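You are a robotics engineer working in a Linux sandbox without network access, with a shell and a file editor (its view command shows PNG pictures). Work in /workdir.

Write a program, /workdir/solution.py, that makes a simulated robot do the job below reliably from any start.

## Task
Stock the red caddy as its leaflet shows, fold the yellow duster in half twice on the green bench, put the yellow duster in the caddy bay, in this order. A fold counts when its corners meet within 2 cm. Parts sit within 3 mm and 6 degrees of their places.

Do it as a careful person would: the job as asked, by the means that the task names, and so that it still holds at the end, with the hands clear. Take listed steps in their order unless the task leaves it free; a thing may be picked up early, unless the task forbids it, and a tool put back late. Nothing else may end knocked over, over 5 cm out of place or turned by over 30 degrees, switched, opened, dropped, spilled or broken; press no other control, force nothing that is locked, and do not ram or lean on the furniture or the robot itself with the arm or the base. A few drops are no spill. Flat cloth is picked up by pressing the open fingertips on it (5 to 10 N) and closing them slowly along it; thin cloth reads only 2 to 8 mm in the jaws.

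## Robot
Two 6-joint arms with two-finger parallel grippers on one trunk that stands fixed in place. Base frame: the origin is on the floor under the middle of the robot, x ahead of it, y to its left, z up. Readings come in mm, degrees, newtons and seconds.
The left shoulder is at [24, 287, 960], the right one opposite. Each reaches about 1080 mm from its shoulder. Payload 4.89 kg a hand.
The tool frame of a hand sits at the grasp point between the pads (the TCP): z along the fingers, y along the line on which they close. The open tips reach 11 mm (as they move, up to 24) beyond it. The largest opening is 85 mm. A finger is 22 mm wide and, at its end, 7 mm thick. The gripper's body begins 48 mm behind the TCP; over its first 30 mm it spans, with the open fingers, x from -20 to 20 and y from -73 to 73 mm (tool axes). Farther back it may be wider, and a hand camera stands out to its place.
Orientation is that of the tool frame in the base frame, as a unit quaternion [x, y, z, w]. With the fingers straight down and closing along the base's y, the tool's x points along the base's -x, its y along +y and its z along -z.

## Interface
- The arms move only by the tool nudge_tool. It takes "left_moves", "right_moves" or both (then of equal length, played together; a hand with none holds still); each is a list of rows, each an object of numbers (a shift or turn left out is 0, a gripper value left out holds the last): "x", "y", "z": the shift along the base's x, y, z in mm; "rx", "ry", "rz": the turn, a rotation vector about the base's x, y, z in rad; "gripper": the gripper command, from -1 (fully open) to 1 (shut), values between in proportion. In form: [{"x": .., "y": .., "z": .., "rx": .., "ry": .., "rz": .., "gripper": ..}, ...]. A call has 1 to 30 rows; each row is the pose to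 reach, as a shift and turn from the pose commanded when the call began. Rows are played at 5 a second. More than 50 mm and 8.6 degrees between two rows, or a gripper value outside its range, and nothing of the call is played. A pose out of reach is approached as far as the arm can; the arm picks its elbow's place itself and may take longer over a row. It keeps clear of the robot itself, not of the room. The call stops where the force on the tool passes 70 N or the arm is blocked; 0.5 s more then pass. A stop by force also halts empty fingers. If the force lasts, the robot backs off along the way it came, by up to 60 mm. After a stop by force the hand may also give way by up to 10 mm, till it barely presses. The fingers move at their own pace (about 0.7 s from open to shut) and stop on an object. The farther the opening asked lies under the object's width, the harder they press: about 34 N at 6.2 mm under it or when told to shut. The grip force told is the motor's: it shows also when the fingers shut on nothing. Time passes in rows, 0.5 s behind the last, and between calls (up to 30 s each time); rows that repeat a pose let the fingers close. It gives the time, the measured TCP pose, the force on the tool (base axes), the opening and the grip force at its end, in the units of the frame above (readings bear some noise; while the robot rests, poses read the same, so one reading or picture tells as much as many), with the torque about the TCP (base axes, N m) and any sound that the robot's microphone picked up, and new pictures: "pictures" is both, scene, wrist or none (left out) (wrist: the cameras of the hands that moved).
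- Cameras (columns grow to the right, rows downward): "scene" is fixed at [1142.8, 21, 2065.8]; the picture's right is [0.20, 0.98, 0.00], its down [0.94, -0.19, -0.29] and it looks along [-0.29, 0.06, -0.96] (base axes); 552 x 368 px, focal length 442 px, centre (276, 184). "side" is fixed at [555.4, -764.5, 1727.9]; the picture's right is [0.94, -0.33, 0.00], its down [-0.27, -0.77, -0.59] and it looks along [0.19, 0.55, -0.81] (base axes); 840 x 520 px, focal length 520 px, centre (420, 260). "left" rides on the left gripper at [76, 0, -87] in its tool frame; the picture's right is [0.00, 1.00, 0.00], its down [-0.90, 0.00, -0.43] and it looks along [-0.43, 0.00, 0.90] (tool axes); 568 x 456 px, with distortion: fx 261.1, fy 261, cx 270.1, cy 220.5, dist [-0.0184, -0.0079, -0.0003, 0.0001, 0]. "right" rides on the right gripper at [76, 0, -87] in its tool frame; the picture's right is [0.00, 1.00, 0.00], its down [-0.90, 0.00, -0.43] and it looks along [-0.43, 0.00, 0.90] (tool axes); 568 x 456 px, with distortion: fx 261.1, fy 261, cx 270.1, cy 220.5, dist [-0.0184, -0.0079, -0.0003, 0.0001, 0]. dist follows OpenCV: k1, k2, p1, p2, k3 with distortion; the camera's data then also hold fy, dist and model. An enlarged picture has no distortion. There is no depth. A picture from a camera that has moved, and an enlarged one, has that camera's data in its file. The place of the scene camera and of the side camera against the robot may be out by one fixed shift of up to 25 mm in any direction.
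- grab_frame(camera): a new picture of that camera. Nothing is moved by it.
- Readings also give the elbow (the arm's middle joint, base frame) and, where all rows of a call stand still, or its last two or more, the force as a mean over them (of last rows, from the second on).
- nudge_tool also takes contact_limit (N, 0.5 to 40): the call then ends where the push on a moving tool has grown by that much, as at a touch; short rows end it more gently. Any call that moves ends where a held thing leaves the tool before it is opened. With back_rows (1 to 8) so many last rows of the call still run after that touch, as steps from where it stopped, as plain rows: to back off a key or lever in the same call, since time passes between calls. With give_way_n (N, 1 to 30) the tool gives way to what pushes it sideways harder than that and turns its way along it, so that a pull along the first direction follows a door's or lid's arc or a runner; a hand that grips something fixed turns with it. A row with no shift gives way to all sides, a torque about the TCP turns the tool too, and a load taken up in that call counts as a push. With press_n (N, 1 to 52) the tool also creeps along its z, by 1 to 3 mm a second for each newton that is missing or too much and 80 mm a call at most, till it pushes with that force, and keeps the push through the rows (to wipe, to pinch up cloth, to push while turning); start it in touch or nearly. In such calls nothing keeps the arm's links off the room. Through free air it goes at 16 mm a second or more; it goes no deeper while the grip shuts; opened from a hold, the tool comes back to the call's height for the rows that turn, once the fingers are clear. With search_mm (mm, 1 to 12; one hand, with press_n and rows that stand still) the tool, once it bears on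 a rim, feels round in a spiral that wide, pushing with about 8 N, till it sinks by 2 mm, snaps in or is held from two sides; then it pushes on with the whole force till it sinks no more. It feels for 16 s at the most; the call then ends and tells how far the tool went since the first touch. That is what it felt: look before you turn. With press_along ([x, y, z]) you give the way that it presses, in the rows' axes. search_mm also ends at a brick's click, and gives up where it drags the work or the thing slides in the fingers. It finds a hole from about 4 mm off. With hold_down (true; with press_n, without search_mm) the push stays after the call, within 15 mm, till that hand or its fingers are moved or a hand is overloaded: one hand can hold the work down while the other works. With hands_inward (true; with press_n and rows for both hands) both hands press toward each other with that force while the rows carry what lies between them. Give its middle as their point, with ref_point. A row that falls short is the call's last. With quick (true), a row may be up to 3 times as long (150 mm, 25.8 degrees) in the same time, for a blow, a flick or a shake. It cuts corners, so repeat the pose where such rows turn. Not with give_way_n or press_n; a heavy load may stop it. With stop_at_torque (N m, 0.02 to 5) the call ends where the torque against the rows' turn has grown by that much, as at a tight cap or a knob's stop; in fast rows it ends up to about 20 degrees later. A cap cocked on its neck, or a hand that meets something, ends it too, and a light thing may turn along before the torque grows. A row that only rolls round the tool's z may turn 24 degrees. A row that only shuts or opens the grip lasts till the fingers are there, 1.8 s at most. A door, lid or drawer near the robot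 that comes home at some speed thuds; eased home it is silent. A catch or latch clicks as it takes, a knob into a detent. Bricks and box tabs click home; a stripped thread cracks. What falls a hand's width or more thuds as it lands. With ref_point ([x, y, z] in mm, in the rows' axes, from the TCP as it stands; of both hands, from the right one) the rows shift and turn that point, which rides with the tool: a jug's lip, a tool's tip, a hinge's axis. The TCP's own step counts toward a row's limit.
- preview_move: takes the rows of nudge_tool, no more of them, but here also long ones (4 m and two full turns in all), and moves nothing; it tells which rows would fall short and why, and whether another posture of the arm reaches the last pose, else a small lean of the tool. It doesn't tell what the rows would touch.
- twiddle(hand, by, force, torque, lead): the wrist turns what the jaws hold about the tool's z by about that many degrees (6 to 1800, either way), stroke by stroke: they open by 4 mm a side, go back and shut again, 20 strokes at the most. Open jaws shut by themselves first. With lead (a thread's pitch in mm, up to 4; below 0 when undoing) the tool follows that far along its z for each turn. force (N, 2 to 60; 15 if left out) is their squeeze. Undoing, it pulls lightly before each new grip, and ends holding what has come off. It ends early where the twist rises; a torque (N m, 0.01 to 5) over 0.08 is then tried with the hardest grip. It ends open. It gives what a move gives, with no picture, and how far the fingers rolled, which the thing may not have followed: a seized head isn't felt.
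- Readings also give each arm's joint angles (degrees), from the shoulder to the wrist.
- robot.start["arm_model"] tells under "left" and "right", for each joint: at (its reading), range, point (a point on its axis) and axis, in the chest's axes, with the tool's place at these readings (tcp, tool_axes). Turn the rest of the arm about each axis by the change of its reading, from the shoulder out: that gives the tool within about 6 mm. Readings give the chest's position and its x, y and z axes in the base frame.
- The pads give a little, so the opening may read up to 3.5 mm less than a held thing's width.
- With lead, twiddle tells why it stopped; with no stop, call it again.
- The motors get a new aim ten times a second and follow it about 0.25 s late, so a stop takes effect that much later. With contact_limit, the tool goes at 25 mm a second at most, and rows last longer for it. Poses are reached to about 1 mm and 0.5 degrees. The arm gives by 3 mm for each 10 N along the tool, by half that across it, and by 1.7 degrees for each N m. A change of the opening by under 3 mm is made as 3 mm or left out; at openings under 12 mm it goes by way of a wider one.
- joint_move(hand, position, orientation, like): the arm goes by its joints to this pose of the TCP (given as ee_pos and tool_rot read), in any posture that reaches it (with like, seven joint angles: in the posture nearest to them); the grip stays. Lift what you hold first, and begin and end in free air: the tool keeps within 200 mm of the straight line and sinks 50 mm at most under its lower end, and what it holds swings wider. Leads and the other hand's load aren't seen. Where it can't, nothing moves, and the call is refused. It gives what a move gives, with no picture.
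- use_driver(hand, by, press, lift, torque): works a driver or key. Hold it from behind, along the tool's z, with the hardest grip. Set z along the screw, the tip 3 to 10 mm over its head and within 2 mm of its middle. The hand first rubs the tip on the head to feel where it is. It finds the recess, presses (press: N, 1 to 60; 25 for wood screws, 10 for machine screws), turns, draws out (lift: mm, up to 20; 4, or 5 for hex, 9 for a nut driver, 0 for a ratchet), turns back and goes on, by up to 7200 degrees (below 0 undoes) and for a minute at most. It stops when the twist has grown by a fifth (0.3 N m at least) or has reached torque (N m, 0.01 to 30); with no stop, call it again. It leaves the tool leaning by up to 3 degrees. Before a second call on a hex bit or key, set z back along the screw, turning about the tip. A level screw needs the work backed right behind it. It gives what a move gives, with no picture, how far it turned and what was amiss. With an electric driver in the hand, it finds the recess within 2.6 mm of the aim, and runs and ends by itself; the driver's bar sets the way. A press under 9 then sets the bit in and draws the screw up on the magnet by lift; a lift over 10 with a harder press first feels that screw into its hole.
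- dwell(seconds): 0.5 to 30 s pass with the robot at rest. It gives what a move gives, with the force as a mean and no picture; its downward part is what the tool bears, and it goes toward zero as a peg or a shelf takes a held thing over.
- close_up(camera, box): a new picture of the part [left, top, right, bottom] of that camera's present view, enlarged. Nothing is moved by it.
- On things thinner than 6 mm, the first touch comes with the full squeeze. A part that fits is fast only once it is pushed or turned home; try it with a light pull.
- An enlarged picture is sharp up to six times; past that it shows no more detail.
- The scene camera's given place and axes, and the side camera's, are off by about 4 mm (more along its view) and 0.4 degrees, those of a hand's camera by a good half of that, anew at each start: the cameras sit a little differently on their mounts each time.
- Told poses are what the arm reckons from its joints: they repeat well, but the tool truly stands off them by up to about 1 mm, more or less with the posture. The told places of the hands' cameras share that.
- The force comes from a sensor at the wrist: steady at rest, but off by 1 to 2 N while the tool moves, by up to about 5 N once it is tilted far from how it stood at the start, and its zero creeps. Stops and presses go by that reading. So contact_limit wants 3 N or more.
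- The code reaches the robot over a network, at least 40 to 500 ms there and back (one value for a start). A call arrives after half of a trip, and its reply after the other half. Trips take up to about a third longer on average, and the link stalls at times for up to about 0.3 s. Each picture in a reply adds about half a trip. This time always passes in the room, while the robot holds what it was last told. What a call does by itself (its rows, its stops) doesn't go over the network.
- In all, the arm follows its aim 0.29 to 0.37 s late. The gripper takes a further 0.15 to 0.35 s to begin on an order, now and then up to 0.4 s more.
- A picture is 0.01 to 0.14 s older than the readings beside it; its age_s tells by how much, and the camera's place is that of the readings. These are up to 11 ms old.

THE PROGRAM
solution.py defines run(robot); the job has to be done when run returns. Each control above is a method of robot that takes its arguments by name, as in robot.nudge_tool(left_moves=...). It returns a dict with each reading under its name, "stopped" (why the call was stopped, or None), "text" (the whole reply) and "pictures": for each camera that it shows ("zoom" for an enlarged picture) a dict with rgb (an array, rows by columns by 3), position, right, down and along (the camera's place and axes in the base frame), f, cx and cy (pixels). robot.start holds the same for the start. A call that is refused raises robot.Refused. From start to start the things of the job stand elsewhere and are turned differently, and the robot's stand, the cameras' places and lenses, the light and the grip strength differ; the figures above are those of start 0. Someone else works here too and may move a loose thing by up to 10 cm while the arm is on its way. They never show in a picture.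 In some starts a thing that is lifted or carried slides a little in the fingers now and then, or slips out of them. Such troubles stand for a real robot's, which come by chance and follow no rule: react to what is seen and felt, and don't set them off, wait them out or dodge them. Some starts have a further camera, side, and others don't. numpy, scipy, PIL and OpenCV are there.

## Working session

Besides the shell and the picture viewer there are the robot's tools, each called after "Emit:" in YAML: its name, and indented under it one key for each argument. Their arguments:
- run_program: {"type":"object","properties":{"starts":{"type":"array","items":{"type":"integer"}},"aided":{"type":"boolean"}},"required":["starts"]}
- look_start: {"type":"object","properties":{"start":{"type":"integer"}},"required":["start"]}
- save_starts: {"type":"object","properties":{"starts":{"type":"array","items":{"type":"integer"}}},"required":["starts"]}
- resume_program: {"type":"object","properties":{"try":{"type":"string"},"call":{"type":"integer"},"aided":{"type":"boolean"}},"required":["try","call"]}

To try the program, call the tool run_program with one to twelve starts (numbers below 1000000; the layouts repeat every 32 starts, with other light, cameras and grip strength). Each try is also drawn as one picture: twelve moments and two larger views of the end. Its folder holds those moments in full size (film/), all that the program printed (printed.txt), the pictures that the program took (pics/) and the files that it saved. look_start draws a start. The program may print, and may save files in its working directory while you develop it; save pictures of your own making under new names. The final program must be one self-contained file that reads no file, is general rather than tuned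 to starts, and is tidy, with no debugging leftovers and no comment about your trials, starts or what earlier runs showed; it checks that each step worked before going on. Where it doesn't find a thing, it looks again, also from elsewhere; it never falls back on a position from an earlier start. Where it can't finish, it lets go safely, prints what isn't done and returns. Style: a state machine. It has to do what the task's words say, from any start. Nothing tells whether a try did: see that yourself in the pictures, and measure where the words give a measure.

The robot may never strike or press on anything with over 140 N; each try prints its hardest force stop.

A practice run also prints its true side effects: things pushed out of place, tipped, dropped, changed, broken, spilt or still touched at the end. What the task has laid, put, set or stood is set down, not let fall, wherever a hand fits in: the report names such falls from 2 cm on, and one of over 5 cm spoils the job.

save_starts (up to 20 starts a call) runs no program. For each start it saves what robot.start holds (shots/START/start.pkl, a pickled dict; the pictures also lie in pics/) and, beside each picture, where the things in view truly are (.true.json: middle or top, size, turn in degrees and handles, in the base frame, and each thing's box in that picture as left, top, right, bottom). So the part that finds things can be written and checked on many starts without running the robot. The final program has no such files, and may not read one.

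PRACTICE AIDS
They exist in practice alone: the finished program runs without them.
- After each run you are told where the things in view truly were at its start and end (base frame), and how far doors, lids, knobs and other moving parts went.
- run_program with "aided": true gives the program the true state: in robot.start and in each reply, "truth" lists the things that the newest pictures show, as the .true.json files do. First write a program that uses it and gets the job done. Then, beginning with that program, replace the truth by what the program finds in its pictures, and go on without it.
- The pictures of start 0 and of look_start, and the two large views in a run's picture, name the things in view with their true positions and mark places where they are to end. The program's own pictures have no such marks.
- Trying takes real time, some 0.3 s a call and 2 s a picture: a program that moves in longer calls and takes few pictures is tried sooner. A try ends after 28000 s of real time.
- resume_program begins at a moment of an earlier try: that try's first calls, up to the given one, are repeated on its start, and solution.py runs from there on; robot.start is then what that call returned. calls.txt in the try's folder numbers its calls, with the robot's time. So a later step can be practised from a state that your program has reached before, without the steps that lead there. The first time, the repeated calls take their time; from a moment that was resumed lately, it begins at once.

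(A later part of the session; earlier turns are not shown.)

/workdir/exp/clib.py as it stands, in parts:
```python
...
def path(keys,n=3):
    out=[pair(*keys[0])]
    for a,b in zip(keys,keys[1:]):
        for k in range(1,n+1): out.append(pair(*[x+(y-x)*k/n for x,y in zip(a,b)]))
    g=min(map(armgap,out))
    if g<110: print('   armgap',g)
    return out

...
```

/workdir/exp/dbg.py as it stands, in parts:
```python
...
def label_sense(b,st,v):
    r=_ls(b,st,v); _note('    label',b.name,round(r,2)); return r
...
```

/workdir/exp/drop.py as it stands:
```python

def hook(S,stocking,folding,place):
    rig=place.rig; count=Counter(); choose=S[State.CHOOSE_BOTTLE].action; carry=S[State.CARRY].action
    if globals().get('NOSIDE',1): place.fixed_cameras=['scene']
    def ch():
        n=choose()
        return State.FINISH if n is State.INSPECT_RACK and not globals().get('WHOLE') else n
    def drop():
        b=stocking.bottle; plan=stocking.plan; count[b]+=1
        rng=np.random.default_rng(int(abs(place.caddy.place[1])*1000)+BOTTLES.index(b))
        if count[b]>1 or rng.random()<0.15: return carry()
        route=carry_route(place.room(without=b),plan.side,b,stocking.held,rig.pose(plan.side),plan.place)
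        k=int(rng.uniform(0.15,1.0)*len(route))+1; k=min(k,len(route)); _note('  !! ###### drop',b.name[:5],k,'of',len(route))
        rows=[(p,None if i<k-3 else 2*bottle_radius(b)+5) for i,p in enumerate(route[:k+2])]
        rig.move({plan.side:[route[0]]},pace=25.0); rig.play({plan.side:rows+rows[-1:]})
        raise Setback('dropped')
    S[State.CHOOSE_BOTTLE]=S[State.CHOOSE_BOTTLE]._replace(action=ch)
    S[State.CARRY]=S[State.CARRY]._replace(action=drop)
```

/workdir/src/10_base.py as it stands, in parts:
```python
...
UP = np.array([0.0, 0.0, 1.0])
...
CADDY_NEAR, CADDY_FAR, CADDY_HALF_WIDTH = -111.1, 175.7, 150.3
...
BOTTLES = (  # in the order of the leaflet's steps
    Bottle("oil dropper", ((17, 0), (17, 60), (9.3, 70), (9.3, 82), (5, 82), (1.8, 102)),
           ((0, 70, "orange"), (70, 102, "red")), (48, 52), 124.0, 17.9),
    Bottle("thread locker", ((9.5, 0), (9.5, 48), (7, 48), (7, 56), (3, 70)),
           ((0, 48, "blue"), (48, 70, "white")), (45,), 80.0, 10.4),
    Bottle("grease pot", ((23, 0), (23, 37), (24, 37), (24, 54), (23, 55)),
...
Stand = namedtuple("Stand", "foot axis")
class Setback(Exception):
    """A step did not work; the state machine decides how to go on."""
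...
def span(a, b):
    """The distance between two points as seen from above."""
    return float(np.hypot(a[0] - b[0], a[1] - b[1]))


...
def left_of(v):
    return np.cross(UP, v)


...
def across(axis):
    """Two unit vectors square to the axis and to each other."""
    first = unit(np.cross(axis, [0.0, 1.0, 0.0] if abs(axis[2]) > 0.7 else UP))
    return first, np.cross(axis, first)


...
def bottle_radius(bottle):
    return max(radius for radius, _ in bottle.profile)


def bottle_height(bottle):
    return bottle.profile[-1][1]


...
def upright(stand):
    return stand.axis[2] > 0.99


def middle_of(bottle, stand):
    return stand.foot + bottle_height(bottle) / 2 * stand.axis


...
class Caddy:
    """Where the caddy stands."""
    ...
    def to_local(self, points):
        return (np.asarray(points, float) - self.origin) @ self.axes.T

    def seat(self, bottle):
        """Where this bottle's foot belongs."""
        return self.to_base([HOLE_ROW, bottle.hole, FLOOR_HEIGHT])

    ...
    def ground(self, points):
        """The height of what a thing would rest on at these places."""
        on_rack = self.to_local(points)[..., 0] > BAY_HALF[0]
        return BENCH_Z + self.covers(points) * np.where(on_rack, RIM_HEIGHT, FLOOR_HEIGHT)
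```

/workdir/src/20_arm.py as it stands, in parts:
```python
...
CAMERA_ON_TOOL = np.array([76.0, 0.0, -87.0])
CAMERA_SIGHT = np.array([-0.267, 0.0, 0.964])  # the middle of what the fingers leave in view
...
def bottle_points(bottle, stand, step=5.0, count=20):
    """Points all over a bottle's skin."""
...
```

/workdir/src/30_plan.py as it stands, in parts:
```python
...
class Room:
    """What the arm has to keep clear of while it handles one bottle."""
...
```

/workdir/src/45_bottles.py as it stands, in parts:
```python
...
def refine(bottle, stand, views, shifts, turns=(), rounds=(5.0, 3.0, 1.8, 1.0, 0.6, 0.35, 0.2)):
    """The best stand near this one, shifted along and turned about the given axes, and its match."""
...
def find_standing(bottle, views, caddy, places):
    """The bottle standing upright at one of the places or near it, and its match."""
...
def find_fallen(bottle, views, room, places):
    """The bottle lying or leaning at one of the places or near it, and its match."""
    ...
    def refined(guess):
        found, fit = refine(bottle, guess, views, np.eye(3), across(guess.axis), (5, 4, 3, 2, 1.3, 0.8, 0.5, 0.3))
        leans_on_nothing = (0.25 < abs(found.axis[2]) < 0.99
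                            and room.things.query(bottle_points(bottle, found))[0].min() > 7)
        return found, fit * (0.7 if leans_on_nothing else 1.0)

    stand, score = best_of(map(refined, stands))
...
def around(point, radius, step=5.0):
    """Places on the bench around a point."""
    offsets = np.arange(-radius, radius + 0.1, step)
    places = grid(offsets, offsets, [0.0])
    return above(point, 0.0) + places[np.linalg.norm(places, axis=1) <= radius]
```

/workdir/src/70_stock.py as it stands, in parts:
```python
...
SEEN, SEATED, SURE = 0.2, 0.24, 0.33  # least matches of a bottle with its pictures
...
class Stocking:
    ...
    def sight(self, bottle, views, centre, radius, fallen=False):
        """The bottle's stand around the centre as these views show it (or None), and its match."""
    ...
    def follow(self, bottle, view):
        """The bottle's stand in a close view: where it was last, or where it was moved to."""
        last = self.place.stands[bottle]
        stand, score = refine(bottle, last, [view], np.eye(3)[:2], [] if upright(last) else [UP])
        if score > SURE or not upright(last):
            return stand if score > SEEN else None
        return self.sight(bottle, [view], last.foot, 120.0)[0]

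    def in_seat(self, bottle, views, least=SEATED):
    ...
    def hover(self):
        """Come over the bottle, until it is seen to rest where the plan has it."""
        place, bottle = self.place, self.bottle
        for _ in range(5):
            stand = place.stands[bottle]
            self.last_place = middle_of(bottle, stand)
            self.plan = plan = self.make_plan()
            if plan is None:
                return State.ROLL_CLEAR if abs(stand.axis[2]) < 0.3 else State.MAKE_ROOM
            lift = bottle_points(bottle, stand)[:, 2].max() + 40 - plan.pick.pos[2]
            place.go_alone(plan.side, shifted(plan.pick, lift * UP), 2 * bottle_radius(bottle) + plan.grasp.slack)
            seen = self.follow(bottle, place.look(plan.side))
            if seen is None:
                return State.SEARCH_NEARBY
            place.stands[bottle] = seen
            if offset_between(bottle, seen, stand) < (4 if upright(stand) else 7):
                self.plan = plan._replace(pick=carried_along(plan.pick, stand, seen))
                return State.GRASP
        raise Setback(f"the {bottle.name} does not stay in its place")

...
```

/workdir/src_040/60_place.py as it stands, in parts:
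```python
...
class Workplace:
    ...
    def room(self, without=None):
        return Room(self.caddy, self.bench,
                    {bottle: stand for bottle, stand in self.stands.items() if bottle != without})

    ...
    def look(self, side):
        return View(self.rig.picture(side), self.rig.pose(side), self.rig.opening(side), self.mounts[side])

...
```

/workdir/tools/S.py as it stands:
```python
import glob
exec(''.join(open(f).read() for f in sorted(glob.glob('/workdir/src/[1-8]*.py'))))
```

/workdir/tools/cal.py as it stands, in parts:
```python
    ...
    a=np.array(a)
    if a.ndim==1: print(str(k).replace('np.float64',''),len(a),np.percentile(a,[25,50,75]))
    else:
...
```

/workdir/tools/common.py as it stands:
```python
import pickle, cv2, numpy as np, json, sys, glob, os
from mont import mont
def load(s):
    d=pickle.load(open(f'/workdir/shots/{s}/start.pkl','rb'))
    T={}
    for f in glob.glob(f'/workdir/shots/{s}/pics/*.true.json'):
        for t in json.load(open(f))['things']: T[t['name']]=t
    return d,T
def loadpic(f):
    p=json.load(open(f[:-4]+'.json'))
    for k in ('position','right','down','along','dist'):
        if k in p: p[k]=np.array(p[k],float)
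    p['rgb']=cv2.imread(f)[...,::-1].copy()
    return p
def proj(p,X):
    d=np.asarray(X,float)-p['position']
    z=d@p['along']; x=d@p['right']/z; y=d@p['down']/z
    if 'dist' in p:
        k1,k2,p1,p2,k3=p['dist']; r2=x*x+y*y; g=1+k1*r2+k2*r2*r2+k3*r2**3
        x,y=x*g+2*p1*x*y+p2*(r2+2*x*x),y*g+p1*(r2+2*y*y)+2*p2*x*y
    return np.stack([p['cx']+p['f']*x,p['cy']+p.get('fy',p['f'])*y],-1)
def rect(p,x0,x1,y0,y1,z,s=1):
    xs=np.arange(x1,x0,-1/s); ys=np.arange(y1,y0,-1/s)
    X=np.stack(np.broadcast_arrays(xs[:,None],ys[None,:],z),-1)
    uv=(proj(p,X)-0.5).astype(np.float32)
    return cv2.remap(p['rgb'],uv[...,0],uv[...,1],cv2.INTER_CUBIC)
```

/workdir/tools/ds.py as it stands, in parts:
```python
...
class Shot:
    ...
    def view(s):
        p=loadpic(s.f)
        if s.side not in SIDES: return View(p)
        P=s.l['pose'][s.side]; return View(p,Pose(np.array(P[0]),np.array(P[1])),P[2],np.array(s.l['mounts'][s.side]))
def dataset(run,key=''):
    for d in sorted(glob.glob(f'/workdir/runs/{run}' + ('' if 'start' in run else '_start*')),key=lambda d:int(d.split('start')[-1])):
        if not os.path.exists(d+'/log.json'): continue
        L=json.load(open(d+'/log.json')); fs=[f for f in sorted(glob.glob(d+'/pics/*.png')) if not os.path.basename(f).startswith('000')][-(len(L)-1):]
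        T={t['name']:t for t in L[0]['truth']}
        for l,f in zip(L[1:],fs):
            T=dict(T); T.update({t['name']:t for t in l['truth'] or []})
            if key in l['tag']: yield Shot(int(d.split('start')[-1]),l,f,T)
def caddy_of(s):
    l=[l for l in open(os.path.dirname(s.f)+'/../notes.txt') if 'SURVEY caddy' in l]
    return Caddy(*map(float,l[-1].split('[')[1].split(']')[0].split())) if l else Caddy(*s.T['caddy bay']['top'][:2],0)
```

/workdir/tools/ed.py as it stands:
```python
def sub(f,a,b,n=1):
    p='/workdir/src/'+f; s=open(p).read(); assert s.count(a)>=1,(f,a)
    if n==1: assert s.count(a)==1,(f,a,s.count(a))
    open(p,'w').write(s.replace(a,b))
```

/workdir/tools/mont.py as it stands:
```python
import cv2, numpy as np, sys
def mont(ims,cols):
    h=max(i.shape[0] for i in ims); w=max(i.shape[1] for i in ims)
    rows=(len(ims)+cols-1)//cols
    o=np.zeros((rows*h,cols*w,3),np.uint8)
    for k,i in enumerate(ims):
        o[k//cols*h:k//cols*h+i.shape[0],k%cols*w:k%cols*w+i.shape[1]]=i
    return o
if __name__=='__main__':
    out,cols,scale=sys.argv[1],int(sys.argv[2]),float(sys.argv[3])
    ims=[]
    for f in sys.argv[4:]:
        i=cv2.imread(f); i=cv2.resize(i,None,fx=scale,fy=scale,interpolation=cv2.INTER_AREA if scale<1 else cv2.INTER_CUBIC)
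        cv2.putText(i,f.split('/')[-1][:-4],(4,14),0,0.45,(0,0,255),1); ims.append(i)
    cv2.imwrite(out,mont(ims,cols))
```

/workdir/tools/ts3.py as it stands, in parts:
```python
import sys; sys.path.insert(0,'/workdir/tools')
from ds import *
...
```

View /tmp/a.png

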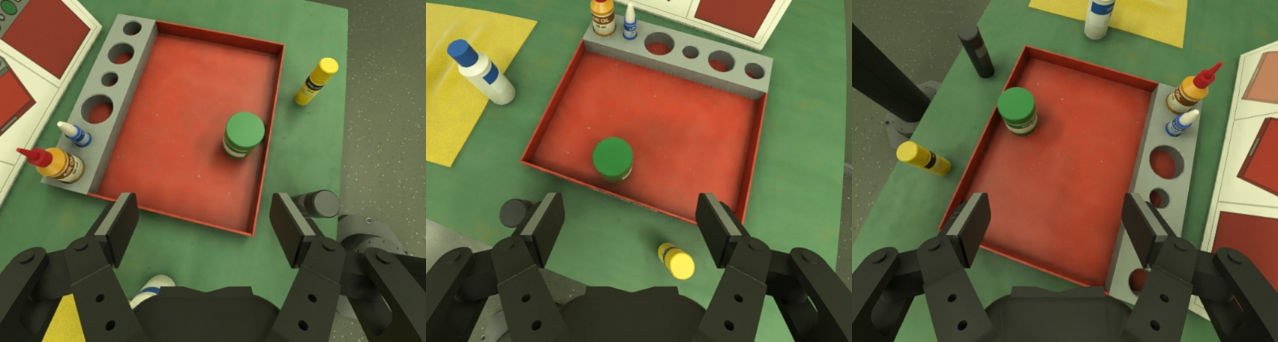

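```bash
cd /workdir && cat > tools/tf.py <<'EOF'
"""find_fallen/standing on all SEARCH_NEARBY triples"""
import sys; sys.path.insert(0,'/workdir/tools')
from ds import *
from multiprocessing import Pool
import re
jobs=[]
for run in sys.argv[1:]:
    for d in sorted(glob.glob(f'/workdir/runs/{run}_start*')):
        names=[m.group(1) for l in open(d+'/notes.txt') for m in [re.search(r'SEARCH_NEARBY (\w+)',l)] if m]
        sh=list(dataset(d.split('/')[-1],'SEARCH_NEARBY')); last=None
        if len(sh)==3*len(names):
            for k,n in enumerate(names):
                b=[b for b in BOTTLES if b.name.startswith(n)][0]; c=np.array(sh[3*k+2].T[b.name]['centre']); c0=np.array(sh[3*k].T[b.name]['centre'])
                P=sh[3*k+1].l['pose'][sh[3*k].side]; tgt=np.array(P[0])+np.array(P[1])@(CAMERA_ON_TOOL+280*CAMERA_SIGHT)
                if (last is None or span(c,last)>3) and c[2]>700 and span(c,c0)<3 and span(tgt,c)<150: jobs.append((d.split('/')[-1],b,sh[3*k:3*k+3],tgt))
                last=c
def job(j):
    d,b,sh,tgt=j; T=sh[-1].T[b.name]; c=np.array(T['centre']); V=[s.view() for s in sh]
    bay=sh[-1].T['caddy bay']; cad=Caddy(*bay['top'][:2],bay['yaw']+90); P=around(tgt,150); P=P[cad.to_local(P)[:,0]<CADDY_FAR+40]
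    for o in BOTTLES:
        if o!=b: P=P[np.linalg.norm((P-sh[-1].T[o.name]['centre'])[:,:2],axis=1)>bottle_radius(o)+5]
    f=find_fallen(b,V,Room(cad,None,{}),P); s=find_standing(b,V,cad,P); E=lambda st:np.linalg.norm(middle_of(b,st)-c)
    return (d[:3]+'_'+d[9:],b.name[:5],T['tilt'],round(s[1],2),round(E(s[0]),1),round(f[1],2),round(E(f[0]),1),round(np.degrees(np.arccos(abs(f[0].axis[2])))),round(label_sense(b,f[0],V),2),span(c,cad.seat(b))<3)
with Pool(2) as p: R=p.map(job,jobs,1)
import pickle; pickle.dump(R,open('/tmp/tf.pkl','wb'))
print(len(R),'upright',sum(r[2]<5 for r in R),'flat',sum(85<r[2]<95 for r in R))
for r in R:
    up=r[2]<5 or r[2]>175
    if r[-1]: continue
    if (up and (r[4]>2.5 or (r[5]>0.9*r[3] and r[7]>8))) or (not up and (r[6]>2.5 or r[3]>0.75*r[5] or not 85<r[2]<95)): print(*r[:-1])
print('min scores up',sorted(r[3] for r in R if r[2]<5 and not r[-1])[:5],'lying',sorted(r[5] for r in R if r[2]>5)[:5])
EOF
time python3 tools/tf.py 034 035 038 041 042 043
```

```text
112 upright 43 flat 62
034_5 oil d 98 0.12 37.3 0.42 1.6 86 1.0
035_21 oil d 81 0.11 29.0 0.33 1.3 81 1.0
038_43 graph 90 0.17 31.8 0.46 3.3 90 0.07
042_5 threa 34 0.22 17.3 0.44 1.1 34 1.0
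042_5 graph 90 0.2 32.7 0.33 13.3 87 -0.04
042_5 graph 90 0.13 147.4 0.27 154.0 55 0.48
042_8 graph 68 0.16 27.9 0.49 1.3 67 0.39
043_10 threa 90 0.27 31.9 0.53 6.2 80 1.0
043_12 greas 0 0.26 0.6 0.3 11.9 37 0.32
043_13 oil d 79 0.16 28.0 0.44 0.6 79 1.0
043_14 oil d 78 0.16 30.6 0.48 0.9 79 1.0
043_5 greas 0 0.28 2.0 0.3 9.6 24 0.49
min scores up [0.26, 0.26, 0.26, 0.27, 0.28] lying [0.27, 0.27, 0.29, 0.32, 0.33]
real	3m7.681s
user	6m8.879s
sys	0m1.739s
```

```bash
cd /workdir && python3 - <<'EOF'
import sys; sys.path.insert(0,'tools')
from ed import sub
sub('45_bottles.py','''        leans_on_nothing = (0.25 < abs(found.axis[2]) < 0.99
                            and room.things.query(bottle_points(bottle, found))[0].min() > 7)
        return found, fit * (0.7 if leans_on_nothing else 1.0)
''','''        if 0.25 < abs(found.axis[2]) < 0.99:  # leaning is unlikely, the more so with nothing to lean on
            fit *= 0.85 if room.things.query(bottle_points(bottle, found))[0].min() < 7 else 0.65
        return found, fit
''')
sub('70_stock.py','''        """The bottle's stand in a close view: where it was last, or where it was moved to."""
        last = self.place.stands[bottle]
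        stand, score = refine(bottle, last, [view], np.eye(3)[:2], [] if upright(last) else [UP])
        if score > SURE or not upright(last):
            return stand if score > SEEN else None
        return self.sight(bottle, [view], last.foot, 120.0)[0]
''','''        """The bottle's stand in a close view: where it was last, or where it has rolled or was moved to."""
        last = self.place.stands[bottle]
        if not upright(last):
            stand, score = refine(bottle, last, [view], across(last.axis)[:1] if abs(last.axis[2]) < 0.7 else np.eye(3)[:2], [UP])
            return stand if score > SEEN else None
        stand, score = refine(bottle, last, [view], np.eye(3)[:2])
        return stand if score > SURE else self.sight(bottle, [view], last.foot, 120.0)[0]
''')
sub('70_stock.py','''            stand, score = refine(bottle, last, [view], across(last.axis)[:1] if abs(last.axis[2]) < 0.7 else np.eye(3)[:2], [UP])
''','''            stand, score = refine(bottle, last, [view], [left_of(last.axis)], [UP])
''')
sub('70_stock.py','''        seen = self.follow(bottle, place.look(plan.side))
        if seen is None or span(middle_of(bottle, seen), middle_of(bottle, stand)) > 7:
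            raise Setback(f"the {bottle.name} is not between the fingers")
        seen = seen if upright(stand) else stand
''','''        seen = self.follow(bottle, place.look(plan.side)) if upright(stand) else stand
        if seen is None or span(seen.foot, stand.foot) > 7:
            raise Setback(f"the {bottle.name} is not between the fingers")
''')
EOF
./mk exp/drop.py exp/dbg.py
```

```text
(no output)
```

Emit:
run_program:
  starts: [5,9,15,16,17,18,19,20]
  aided: true

```text
start 5: the program ran to its end; ended at 861 s after 358 calls; force stops 0; side effects: none; picture: runs/044_start5/film.png
truly, at the start (base frame, mm): oil dropper middle [749.0, -392.0, 791.0], turned -178.0 degrees; thread locker middle [720.0, 49.0, 775.0], turned 45.0 degrees; grease pot middle [648.0, -108.0, 767.0], turned 66.0 degrees; sealant stick middle [665.0, -302.0, 777.0], turned 109.0 degrees; leak tester middle [657.0, 36.0, 787.0], turned -143.0 degrees; graphite puffer middle [830.0, 49.0, 778.0], turned 88.0 degrees; yellow duster middle [832.0, 316.0, 742.0], its own corners [[655.0, 407.0, 741.0], [721.0, 157.0, 741.0], [1011.0, 209.0, 741.0], [937.0, 495.0, 741.0]], 94% lying open; green bench top [946.0, 160.0, 740.0], turned -90.0 degrees; caddy bay top [823.0, -140.0, 744.0], turned -90.0 degrees
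truly, at the end (base frame, mm): oil dropper middle [964.0, -16.0, 795.0], turned 83.0 degrees; thread locker middle [966.0, -60.0, 779.0], turned 15.0 degrees; grease pot middle [965.0, -111.0, 771.0], turned 55.0 degrees; sealant stick middle [965.0, -163.0, 781.0], turned 91.0 degrees; leak tester middle [965.0, -212.0, 791.0], turned 103.0 degrees; graphite puffer middle [965.0, -264.0, 782.0], turned -92.0 degrees; yellow duster middle [832.0, 316.0, 742.0], its own corners [[655.0, 407.0, 741.0], [721.0, 157.0, 741.0], [1011.0, 209.0, 741.0], [937.0, 495.0, 741.0]], 94% lying open; green bench top [946.0, 160.0, 740.0], turned -90.0 degrees; caddy bay top [824.0, -140.0, 744.0], turned -90.0 degrees
CARRY: dropped
CARRY: dropped
CARRY: dropped
CARRY: dropped
CARRY: stopped in row 18 (right hand): the held thing left the tool; the commanded pose is now the measured one
CARRY: stopped in row 6 (right hand): the held thing left the tool; the commanded pose is now the measured one
CARRY: stopped in row 17 (right hand): the held thing left the tool; the commanded pose is now the measured one
CARRY: dropped
CARRY: dropped
Not done: the duster is not folded twice; the duster is not in the bay.

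start 9: the program ran to its end; ended at 499 s after 206 calls; force stops 0; side effects: none; picture: runs/044_start9/film.png
truly, at the start (base frame, mm): oil dropper middle [663.0, -163.0, 791.0], turned -117.0 degrees; thread locker middle [701.0, 5.0, 775.0], turned -47.0 degrees; grease pot middle [683.0, -392.0, 767.0], turned 40.0 degrees; sealant stick middle [630.0, -218.0, 777.0], turned 84.0 degrees; leak tester middle [667.0, -97.0, 787.0], turned -88.0 degrees; graphite puffer middle [864.0, 41.0, 778.0], turned -63.0 degrees; yellow duster middle [856.0, 213.0, 742.0], its own corners [[704.0, 341.0, 741.0], [713.0, 82.0, 741.0], [1007.0, 69.0, 741.0], [998.0, 365.0, 741.0]], 93% lying open; green bench top [946.0, 110.0, 740.0], turned -90.0 degrees; caddy bay top [823.0, -190.0, 744.0], turned -90.0 degrees; red caddy middle [856.0, -190.0, 753.0], turned -90.0 degrees
truly, at the end (base frame, mm): oil dropper middle [965.0, -67.0, 795.0], turned -125.0 degrees; thread locker middle [965.0, -112.0, 779.0], turned -55.0 degrees; grease pot middle [965.0, -161.0, 771.0], turned -13.0 degrees; sealant stick middle [965.0, -212.0, 781.0], turned 49.0 degrees; leak tester middle [964.0, -262.0, 791.0], turned 137.0 degrees; graphite puffer middle [964.0, -317.0, 782.0], turned 11.0 degrees; yellow duster middle [856.0, 213.0, 742.0], its own corners [[704.0, 341.0, 741.0], [713.0, 82.0, 741.0], [1007.0, 69.0, 741.0], [998.0, 365.0, 741.0]], 93% lying open; green bench top [946.0, 110.0, 740.0], turned -90.0 degrees; caddy bay top [823.0, -190.0, 744.0], turned -90.0 degrees
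CARRY: dropped
CARRY: dropped
CARRY: dropped
CARRY: dropped
Not done: the duster is not folded twice; the duster is not in the bay.

start 15: the program ran to its end; ended at 755 s after 313 calls; force stops 0; side effects: none; picture: runs/044_start15/film.png
truly, at the start (base frame, mm): oil dropper middle [788.0, -295.0, 791.0], turned -60.0 degrees; thread locker middle [680.0, -20.0, 775.0], turned 92.0 degrees; grease pot middle [658.0, -105.0, 767.0], turned -87.0 degrees; sealant stick middle [648.0, -222.0, 777.0], turned 81.0 degrees; leak tester middle [798.0, 153.0, 787.0], turned -89.0 degrees; graphite puffer middle [658.0, -291.0, 778.0], turned 92.0 degrees; yellow duster middle [818.0, 354.0, 742.0], its own corners [[657.0, 470.0, 741.0], [685.0, 213.0, 741.0], [979.0, 221.0, 741.0], [949.0, 516.0, 741.0]], 93% lying open; green bench top [946.0, 210.0, 740.0], turned -90.0 degrees; caddy bay top [823.0, -90.0, 744.0], turned -90.0 degrees; red caddy middle [856.0, -90.0, 753.0], turned -90.0 degrees
truly, at the end (base frame, mm): oil dropper middle [964.0, 33.0, 795.0], turned -123.0 degrees; thread locker middle [965.0, -11.0, 779.0], turned 42.0 degrees; grease pot middle [965.0, -61.0, 771.0], turned 100.0 degrees; sealant stick middle [965.0, -114.0, 781.0], turned -80.0 degrees; leak tester middle [966.0, -163.0, 791.0], turned -21.0 degrees; graphite puffer middle [965.0, -216.0, 782.0], turned -92.0 degrees; yellow duster middle [818.0, 354.0, 742.0], its own corners [[657.0, 470.0, 741.0], [685.0, 213.0, 741.0], [979.0, 221.0, 741.0], [949.0, 516.0, 741.0]], 93% lying open; green bench top [946.0, 210.0, 740.0], turned -90.0 degrees; caddy bay top [823.0, -90.0, 744.0], turned -90.0 degrees
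CARRY: dropped
HOVER: the right hand fell short
CARRY: dropped
CARRY: dropped
CARRY: dropped
CARRY: dropped
CARRY: dropped
Not done: the duster is not folded twice; the duster is not in the bay.

start 16: the program ran to its end; ended at 570 s after 247 calls; force stops 0; side effects: none; picture: runs/044_start16/film.png
truly, at the start (base frame, mm): oil dropper middle [689.0, -380.0, 791.0], turned 33.0 degrees; thread locker middle [646.0, -37.0, 775.0], turned 175.0 degrees; grease pot middle [661.0, -140.0, 767.0], turned -97.0 degrees; sealant stick middle [677.0, -275.0, 777.0], turned -100.0 degrees; leak tester middle [663.0, 86.0, 787.0], turned -172.0 degrees; graphite puffer middle [733.0, 65.0, 778.0], turned 60.0 degrees; yellow duster middle [798.0, 338.0, 742.0], its own corners [[618.0, 421.0, 741.0], [694.0, 174.0, 741.0], [981.0, 238.0, 741.0], [896.0, 522.0, 741.0]], 94% lying open; green bench top [946.0, 160.0, 740.0], turned -90.0 degrees; caddy bay top [823.0, -140.0, 744.0], turned -90.0 degrees; red caddy middle [856.0, -140.0, 753.0], turned -90.0 degrees
truly, at the end (base frame, mm): oil dropper middle [964.0, -17.0, 795.0], turned 47.0 degrees; thread locker middle [965.0, -61.0, 779.0], turned 28.0 degrees; grease pot middle [965.0, -111.0, 771.0], turned -172.0 degrees; sealant stick middle [965.0, -163.0, 781.0], turned -118.0 degrees; leak tester middle [965.0, -213.0, 791.0], turned 44.0 degrees; graphite puffer middle [965.0, -266.0, 782.0], turned 77.0 degrees; yellow duster middle [798.0, 338.0, 742.0], its own corners [[618.0, 421.0, 741.0], [694.0, 174.0, 741.0], [981.0, 238.0, 741.0], [896.0, 522.0, 741.0]], 94% lying open; green bench top [946.0, 160.0, 740.0], turned -90.0 degrees; caddy bay top [823.0,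 -140.0, 744.0], turned -90.0 degrees
CARRY: dropped
CARRY: dropped
CARRY: dropped
CARRY: dropped
CARRY: row 3 steps farther than a row can; nothing moved
CARRY: dropped
Not done: the duster is not folded twice; the duster is not in the bay.

start 17: the program ran to its end; ended at 643 s after 257 calls; force stops 0; side effects: none; picture: runs/044_start17/film.png
truly, at the start (base frame, mm): oil dropper middle [659.0, -267.0, 791.0], turned -29.0 degrees; thread locker middle [608.0, -193.0, 775.0], turned -134.0 degrees; grease pot middle [644.0, -132.0, 767.0], turned -1.0 degrees; sealant stick middle [655.0, -336.0, 777.0], turned -49.0 degrees; leak tester middle [630.0, 60.0, 787.0], turned -11.0 degrees; graphite puffer middle [741.0, 56.0, 778.0], turned -137.0 degrees; yellow duster middle [770.0, 298.0, 742.0], its own corners [[616.0, 424.0, 741.0], [628.0, 166.0, 741.0], [922.0, 156.0, 741.0], [911.0, 451.0, 741.0]], 94% lying open; green bench top [946.0, 160.0, 740.0], turned -90.0 degrees; caddy bay top [823.0, -140.0, 744.0], turned -90.0 degrees; red caddy middle [856.0, -140.0, 753.0], turned -90.0 degrees
truly, at the end (base frame, mm): oil dropper middle [965.0, -17.0, 795.0], turned -150.0 degrees; thread locker middle [965.0, -61.0, 779.0], turned 161.0 degrees; grease pot middle [965.0, -110.0, 771.0], turned -52.0 degrees; sealant stick middle [965.0, -162.0, 781.0], turned -175.0 degrees; leak tester middle [965.0, -213.0, 791.0], turned -63.0 degrees; graphite puffer middle [966.0, -265.0, 782.0], turned 30.0 degrees; yellow duster middle [770.0, 298.0, 742.0], its own corners [[616.0, 424.0, 741.0], [628.0, 166.0, 741.0], [922.0, 156.0, 741.0], [911.0, 451.0, 741.0]], 94% lying open; green bench top [946.0, 160.0,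 740.0], turned -90.0 degrees; caddy bay top [823.0, -140.0, 744.0], turned -90.0 degrees
CARRY: dropped
CARRY: dropped
CARRY: dropped
CARRY: dropped
CARRY: dropped
CARRY: dropped
Not done: the duster is not folded twice; the duster is not in the bay.

start 18: the program ran to its end; ended at 618 s after 261 calls; force stops 0; side effects: none; picture: runs/044_start18/film.png
truly, at the start (base frame, mm): oil dropper middle [715.0, -417.0, 791.0], turned 84.0 degrees; thread locker middle [648.0, -13.0, 775.0], turned 138.0 degrees; grease pot middle [652.0, -202.0, 767.0], turned -77.0 degrees; sealant stick middle [779.0, -423.0, 777.0], turned 77.0 degrees; leak tester middle [816.0, 29.0, 787.0], turned -138.0 degrees; graphite puffer middle [636.0, -76.0, 778.0], turned -99.0 degrees; yellow duster middle [812.0, 276.0, 742.0], its own corners [[652.0, 395.0, 741.0], [676.0, 137.0, 741.0], [970.0, 141.0, 741.0], [945.0, 436.0, 741.0]], 94% lying open; green bench top [946.0, 110.0, 740.0], turned -90.0 degrees; caddy bay top [824.0, -190.0, 744.0], turned -90.0 degrees
truly, at the end (base frame, mm): oil dropper middle [964.0, -66.0, 795.0], turned -53.0 degrees; thread locker middle [965.0, -111.0, 779.0], turned 124.0 degrees; grease pot middle [965.0, -161.0, 771.0], turned -118.0 degrees; sealant stick middle [965.0, -212.0, 781.0], turned 20.0 degrees; leak tester middle [965.0, -262.0, 791.0], turned -122.0 degrees; graphite puffer middle [965.0, -315.0, 782.0], turned 93.0 degrees; yellow duster middle [812.0, 276.0, 742.0], its own corners [[652.0, 395.0, 741.0], [676.0, 137.0, 741.0], [970.0, 141.0, 741.0], [945.0, 436.0, 741.0]], 94% lying open; green bench top [946.0, 110.0, 740.0], turned -90.0 degrees; caddy bay top [824.0, -190.0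, 744.0], turned -90.0 degrees
CARRY: dropped
CARRY: dropped
CARRY: dropped
LOWER: the sealant stick did not go down to its place
CARRY: dropped
Not done: the duster is not folded twice; the duster is not in the bay.

start 19: the program ran to its end; ended at 587 s after 209 calls; force stops 0; side effects: caddy lock on the floor; picture: runs/044_start19/film.png
truly, at the start (base frame, mm): oil dropper middle [697.0, -193.0, 791.0], turned -112.0 degrees; thread locker middle [747.0, 105.0, 775.0], turned 57.0 degrees; grease pot middle [734.0, -391.0, 767.0], turned 100.0 degrees; sealant stick middle [698.0, -127.0, 777.0], turned 109.0 degrees; leak tester middle [857.0, 99.0, 787.0], turned 91.0 degrees; graphite puffer middle [727.0, -79.0, 778.0], turned 12.0 degrees; yellow duster middle [884.0, 300.0, 742.0], its own corners [[702.0, 380.0, 741.0], [783.0, 134.0, 741.0], [1069.0, 204.0, 741.0], [978.0, 486.0, 741.0]], 94% lying open; green bench top [996.0, 160.0, 740.0], turned -90.0 degrees; caddy bay top [873.0, -140.0, 744.0], turned -90.0 degrees
truly, at the end (base frame, mm): oil dropper middle [1014.0, -16.0, 795.0], turned 95.0 degrees; thread locker middle [947.0, -564.0, 10.0], turned -136.0 degrees; grease pot middle [734.0, -391.0, 767.0], turned 100.0 degrees; sealant stick middle [698.0, -127.0, 777.0], turned 109.0 degrees; leak tester middle [857.0, 99.0, 787.0], turned 91.0 degrees; graphite puffer middle [727.0, -79.0, 778.0], turned 12.0 degrees; yellow duster middle [884.0, 300.0, 742.0], its own corners [[702.0, 380.0, 741.0], [783.0, 134.0, 741.0], [1069.0, 204.0, 741.0], [978.0, 486.0, 741.0]], 94% lying open; green bench top [996.0, 160.0, 740.0], turned -90.0 degrees; caddy bay top [873.0, -140.0, 744.0], turned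 -90.0 degrees
CARRY: dropped
CARRY: dropped
CARRY: stopped in row 8 (right hand): the held thing left the tool; the commanded pose is now the measured one
SEARCH_BENCH: the thread locker is not to be seen
SEARCH_BENCH: the thread locker is not to be seen
SEARCH_BENCH: the thread locker is not to be seen
SEARCH_BENCH: the thread locker is not to be seen
SEARCH_BENCH: the thread locker is not to be seen
SEARCH_BENCH: the thread locker is not to be seen
SEARCH_BENCH: the thread locker is not to be seen
SEARCH_BENCH: the thread locker is not to be seen
Not done: the thread locker is not in its hole; the grease pot is not in its hole; the sealant stick is not in its hole; the leak tester is not in its hole; the graphite puffer is not in its hole; the duster is not folded twice; the duster is not in the bay.

start 20: the program ran to its end; ended at 935 s after 321 calls; force stops 0; side effects: none; picture: runs/044_start20/film.png
truly, at the start (base frame, mm): oil dropper middle [678.0, -381.0, 791.0], turned 172.0 degrees; thread locker middle [740.0, -344.0, 775.0], turned -6.0 degrees; grease pot middle [653.0, -138.0, 767.0], turned -108.0 degrees; sealant stick middle [647.0, -225.0, 777.0], turned 154.0 degrees; leak tester middle [760.0, 67.0, 787.0], turned -20.0 degrees; graphite puffer middle [681.0, 4.0, 778.0], turned -5.0 degrees; yellow duster middle [859.0, 298.0, 742.0], its own corners [[696.0, 412.0, 741.0], [728.0, 155.0, 741.0], [1022.0, 168.0, 741.0], [988.0, 461.0, 741.0]], 94% lying open; green bench top [946.0, 160.0, 740.0], turned -90.0 degrees; caddy bay top [823.0, -140.0, 744.0], turned -90.0 degrees
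truly, at the end (base frame, mm): oil dropper middle [964.0, -18.0, 795.0], turned 62.0 degrees; thread locker middle [963.0, -62.0, 779.0], turned -81.0 degrees; grease pot middle [964.0, -111.0, 771.0], turned 63.0 degrees; sealant stick middle [963.0, -164.0, 781.0], turned 50.0 degrees; leak tester middle [908.0, 212.0, 760.0], turned 65.0 degrees; graphite puffer middle [681.0, 4.0, 778.0], turned -5.0 degrees; yellow duster middle [859.0, 298.0, 742.0], its own corners [[696.0, 412.0, 741.0], [728.0, 155.0, 741.0], [1021.0, 168.0, 741.0], [988.0, 461.0, 741.0]], 94% lying open; green bench top [946.0, 160.0, 740.0], turned -90.0 degrees; caddy bay top [822.0, -140.0, 744.0], turned -90.0 degrees
CARRY: dropped
CARRY: dropped
CARRY: dropped
GRASP: the right hand fell short
CARRY: dropped
ROLL_CLEAR: no hand can roll the leak tester clear
MAKE_ROOM: no hand can take the leak tester where it is
ROLL_CLEAR: no hand can roll the leak tester clear
MAKE_ROOM: no hand can take the leak tester where it is
ROLL_CLEAR: no hand can roll the leak tester clear
MAKE_ROOM: no hand can take the leak tester where it is
ROLL_CLEAR: no hand can roll the leak tester clear
MAKE_ROOM: no hand can take the leak tester where it is
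ROLL_CLEAR: no hand can roll the leak tester clear
MAKE_ROOM: no hand can take the leak tester where it is
ROLL_CLEAR: no hand can roll the leak tester clear
MAKE_ROOM: no hand can take the leak tester where it is
Not done: the leak tester is not in its hole; the graphite puffer is not in its hole; the duster is not folded twice; the duster is not in the bay.
```

```bash
cd /workdir && f(){ sed 's/np.float64//g; s/  */ /g' | cut -c1-170; }; grep -A5 "drop leak" runs/044_start20/notes.txt | f; grep -B3 -A2 "fell short" runs/044_start{20,15}/notes.txt -h | f; grep -A14 "drop threa" runs/044_start19/notes.txt | f; grep -B4 -A5 "did not go" runs/044_start18/notes.txt | f; ls runs/044_start20/pics | tail -8;  python3 tools/mont.py /tmp/a.png 2 1 $(ls runs/044_start20/pics/*right.png | tail -2)
```

```text
 !! ###### drop leak 5 of 23
 483 8s 43 LET_GO leak err [-0.3 -0. 0. ] tilt 0 axis [0.0, 0.0, 1.0] w 51.6 off [-156.3 186.6 100.2] F [0.6, 0.8, 0.2]
 label leak tester 1.0
 508 33s 46 SEARCH_NEARBY leak err [ 40.5 -251.4 -7.1] tilt 90 axis [0.01, -1.0, -0.04]
 508 1s 46 HOVER leak err [ 40.5 -251.4 -7.1] tilt 90 axis [0.01, -1.0, -0.04]
 !! Setback no hand can roll the leak tester clear
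 317 28s 30 SEARCH_NEARBY greas err [-0.4 2.1 -2.6] tilt 89 axis [-0.37, 0.9, 0.22]
 331 18s 31 HOVER greas err [-2.7 1.1 -2.6] tilt 89 axis [-0.29, 0.93, 0.21] right (30, 42, 6.0, 20.0) score 10.5
 !! short right [874.1 -53.7 794.4] [875.8 -52.1 772.5] 4 rce: 0.1 / right_joint angles: [27.0, 87.9, 0.0, 2.4, 82.1, 136.8, 100.9] / right_elbow: [435.0, -220.9, 975.2] 
 !! Setback the right hand fell short
 334 2s 31 GRASP greas err [-2.7 1.1 -2.6] tilt 89 axis [-0.29, 0.93, 0.21] w 68.4 off [ 87.6 156.6 3.4] F [1.7, -1.0, 0.1]
 !! short right [872.3 -55.1 868.4] [874.1 -53.7 899.4] 5 right_joint angles: [26.9, 83.3, 0.0, 1.3, 77.0, 136.8, 100.4] / right_elbow: [433.1, -223.0, 1008.9] / right ha
--
 153 3s 15 LOWER oil d err [-0.8 0.4 -0.2] tilt 90 axis [-0.86, 0.51, 0.0] w 34.0 off [0.3 0.4 0.7] F [-2.1, -0.4, -1.2]
 156 3s 15 RELEASE oil d err [-1.1 -0.2 33.8] tilt 90 axis [0.0, 0.0, 1.0]
 !! short right [ 787.7 -168.4 900.6] [ 786.9 -161.6 885.8] 10 force: 0.1 / right_joint angles: [0.1, 77.0, 0.0, 3.1, 36.8, 61.1, 22.1] / right_elbow: [473.9, -413.0, 105
 !! Setback the right hand fell short
 159 3s 15 HOVER oil d err [-1.1 -0.2 33.8] tilt 90 axis [0.0, 0.0, 1.0] right (30, 48, 6.0, 20.0) score 13.9
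 label oil dropper 1.0
 !! ###### drop threa 5 of 20
 154 2s 18 LET_GO threa err [-0.2 0.6 0. ] tilt 0 axis [0.0, 0.0, 1.0] w 30.8 off [-184.9 99.2 107. ] F [0.8, -0.7, 1.0]
 label thread locker 1.0
 179 25s 21 SEARCH_NEARBY threa err [ 0.4 0.4 -0.5] tilt 90 axis [1.0, -0.07, 0.0]
 195 12s 22 HOVER threa err [ 0.4 0.1 -0.5] tilt 90 axis [1.0, -0.07, 0.0] right (108, 28.0, 21.0, 10.0) score -10.5
 203 8s 22 GRASP threa err [ 0.4 0.1 -0.5] tilt 90 axis [1.0, -0.07, 0.0] w 18.7 off [-29.5 271.5 -3.5] F [0.8, -0.6, 0.6]
 214 13s 22 CARRY threa err [ 0.4 0.1 -0.5] tilt 90 axis [1.0, -0.07, 0.0] w 18.7 off [ 0.4 -0.2 25. ] F [-0.1, 0.5, -0.5]
 216 3s 22 LOWER threa err [ 0.4 0.1 -0.5] tilt 90 axis [1.0, -0.07, 0.0] w 18.7 off [0. 0.1 0.5] F [-0.7, 0.1, 1.3]
 220 4s 22 RELEASE threa err [ 3.8 -276.8 3.3] tilt 90 axis [-0.87, -0.5, 0.0]
 223 5s 23 HOVER threa err [0.4 0.9 0.3] tilt 90 axis [-0.86, -0.51, 0.0] right (66, 41, 21.0, 20.0) score 3.6
 229 5s 23 GRASP threa err [0.4 0.9 0.3] tilt 90 axis [-0.86, -0.51, 0.0] w 18.7 off [ 97.2 15.6 -16.8] F [0.7, -0.2, 1.5]
 237 10s 23 CARRY threa err [0.4 0.9 0.3] tilt 90 axis [-0.86, -0.51, 0.0] w 18.7 off [-0.5 -0.1 34.4] F [0.2, 0.8, 0.1]
 240 3s 23 LOWER threa err [0.4 0.9 0.3] tilt 90 axis [-0.86, -0.51, 0.0] w 18.7 off [-0.2 -0.3 0.1] F [0.0, 0.5, 1.8]
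 244 3s 23 RELEASE threa err [-124.2 -9.6 22. ] tilt 90 axis [0.0, 0.0, 1.0]
 247 5s 24 HOVER threa err [-0.1 0.7 0. ] tilt 0 axis [0.0, 0.0, 1.0] right (42, 45, 6.0, 10.0) score -1.3
 403 8s 37 HOVER seala err [ 0. -0.4 0.5] tilt 0 axis [0.0, 0.0, 1.0] right (30, 64, 6.0, 20.0) score 13.5
 412 8s 38 GRASP seala err [ 0. -0.4 0.5] tilt 0 axis [0.0, 0.0, 1.0] w 23.7 off [-162.9 -166.8 -3.7] F [0.0, -0.7, -0.1]
 421 9s 38 CARRY seala err [ 0. -0.4 0.5] tilt 0 axis [0.0, 0.0, 1.0] w 23.7 off [-0.1 -0.6 54.4] F [-0.3, -0.5, -0.5]
 stop 441.6 ['press_n', 'press_along', 'search_mm'] None
 !! Setback the sealant stick did not go down to its place
 442 29s 38 LOWER seala err [ 0. -0.4 0.5] tilt 0 axis [0.0, 0.0, 1.0] w 23.7 off [ 4.2 0.8 13.8] F [-13.0, -0.3, 8.5]
 stop 451.4 ['contact_limit'] row 11 (right hand): the force on the tool changed by as much as was asked; the
 455 15s 38 LET_GO seala err [ 0. -0.4 0.5] tilt 0 axis [0.0, 0.0, 1.0] w 36.3 off [-111.3 25. 88.5] F [-0.3, -0.5, -0.1]
 label sealant stick 0.48
 477 20s 41 SEARCH_NEARBY seala err [-1.1 -0. 0.3] tilt 0 axis [0.0, 0.0, 1.0]
358_right.json
358_right.png
361_right.json
361_right.png
365_right.json
365_right.png
367_right.json
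367_right.png
```

View /tmp/a.png

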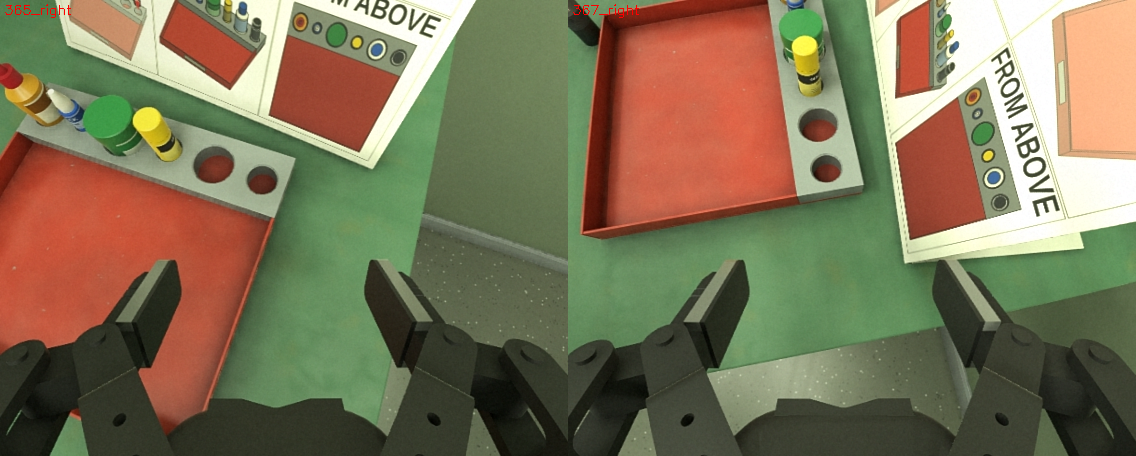

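```bash
cd /workdir && cat > tools/tg.py <<'EOF'
"""ghost scores: search for bottles that are not there"""
import sys; sys.path.insert(0,'/workdir/tools')
from ds import *
from multiprocessing import Pool
jobs=[]
for run in sys.argv[1:]:
    sh=list(dataset(run,'SEARCH_NEARBY')); last=None
    for k in range(0,len(sh)-2,3):
        g=sh[k:k+3]; P=g[1].l['pose'][g[0].side]; tgt=np.array(P[0])+np.array(P[1])@(CAMERA_ON_TOOL+280*CAMERA_SIGHT)
        if last is not None and span(tgt,last)<60: continue
        last=tgt; bay=g[-1].T['caddy bay']; cad=Caddy(*bay['top'][:2],bay['yaw']+90)
        for b in BOTTLES:
            c=g[-1].T[b.name]['centre']
            if span(c,tgt)>215 and span(c,cad.seat(b))>5: jobs.append((b,g,tgt,cad))
rng=np.random.default_rng(0); jobs=sum(([j for j in jobs if j[0]==b][:16] for b in BOTTLES),[])
def job(j):
    b,sh,tgt,cad=j; V=[s.view() for s in sh]; P=around(tgt,150); P=P[cad.to_local(P)[:,0]<CADDY_FAR+40]; P=P[P[:,0]>cad.origin[0]-227]; oth={}
    for o in BOTTLES:
        T=sh[-1].T[o.name]
        if o!=b:
            P=P[np.linalg.norm((P-T['centre'])[:,:2],axis=1)>bottle_radius(o)+5]
            if T['tilt']<5: oth[o]=Stand(np.array(T['centre'])-bottle_height(o)/2*UP,UP)
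    room=Room(cad,None,oth); f=find_fallen(b,V,room,P); s=find_standing(b,V,cad,P); st=f[0]
    pts=bottle_points(b,st); core=st.foot+np.linspace(0.15,0.85,8)[:,None]*b.bands[0][1]*st.axis
    return b.name,round(s[1],2),round(f[1],2),round(float((cad.ground(pts)-pts[:,2]).max())),round(b.profile[0][0]-room.things.query(core)[0].min()),round(np.degrees(np.arccos(abs(st.axis[2])))),cad.to_local(middle_of(b,st)).round().tolist()
with Pool(2) as p: R=p.map(job,jobs,1)
for b in BOTTLES:
    r=[x for x in R if x[0]==b.name]; print(b.name,len(r),'standing',sorted((x[1] for x in r),reverse=True)[:5])
    for x in sorted(r,key=lambda x:-x[2])[:6]:
        if x[2]>0.19: print('   ',*x[2:])
EOF
time python3 tools/tg.py 044 043 042
```

```text
oil dropper 0 standing []
thread locker 10 standing [0.1, 0.09, 0.08, 0.07, 0.07]
grease pot 16 standing [0.01, 0.01, 0.0, 0.0, 0.0]
sealant stick 16 standing [0.1, 0.1, 0.09, 0.09, 0.08]
leak tester 16 standing [0.22, 0.17, 0.17, 0.15, 0.15]
    0.33 7 -2 89 [223.0, -26.0, 13.0]
    0.29 31 15 84 [158.0, -102.0, 19.0]
    0.28 33 11 90 [160.0, 102.0, 12.0]
    0.28 32 13 86 [159.0, -102.0, 17.0]
    0.27 38 18 84 [126.0, 102.0, 12.0]
    0.26 32 12 85 [157.0, -3.0, 17.0]
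graphite puffer 16 standing [0.22, 0.19, 0.19, 0.19, 0.18]
    0.31 11 -67 89 [-239.0, -144.0, 5.0]
    0.26 27 5 86 [147.0, -100.0, 15.0]
    0.25 27 6 86 [146.0, -101.0, 15.0]
    0.25 25 6 87 [145.0, -97.0, 17.0]
    0.25 21 12 61 [136.0, -99.0, 36.0]
    0.25 23 12 56 [135.0, -56.0, 36.0]
real	1m36.944s
user	3m8.858s
sys	0m1.003s
```

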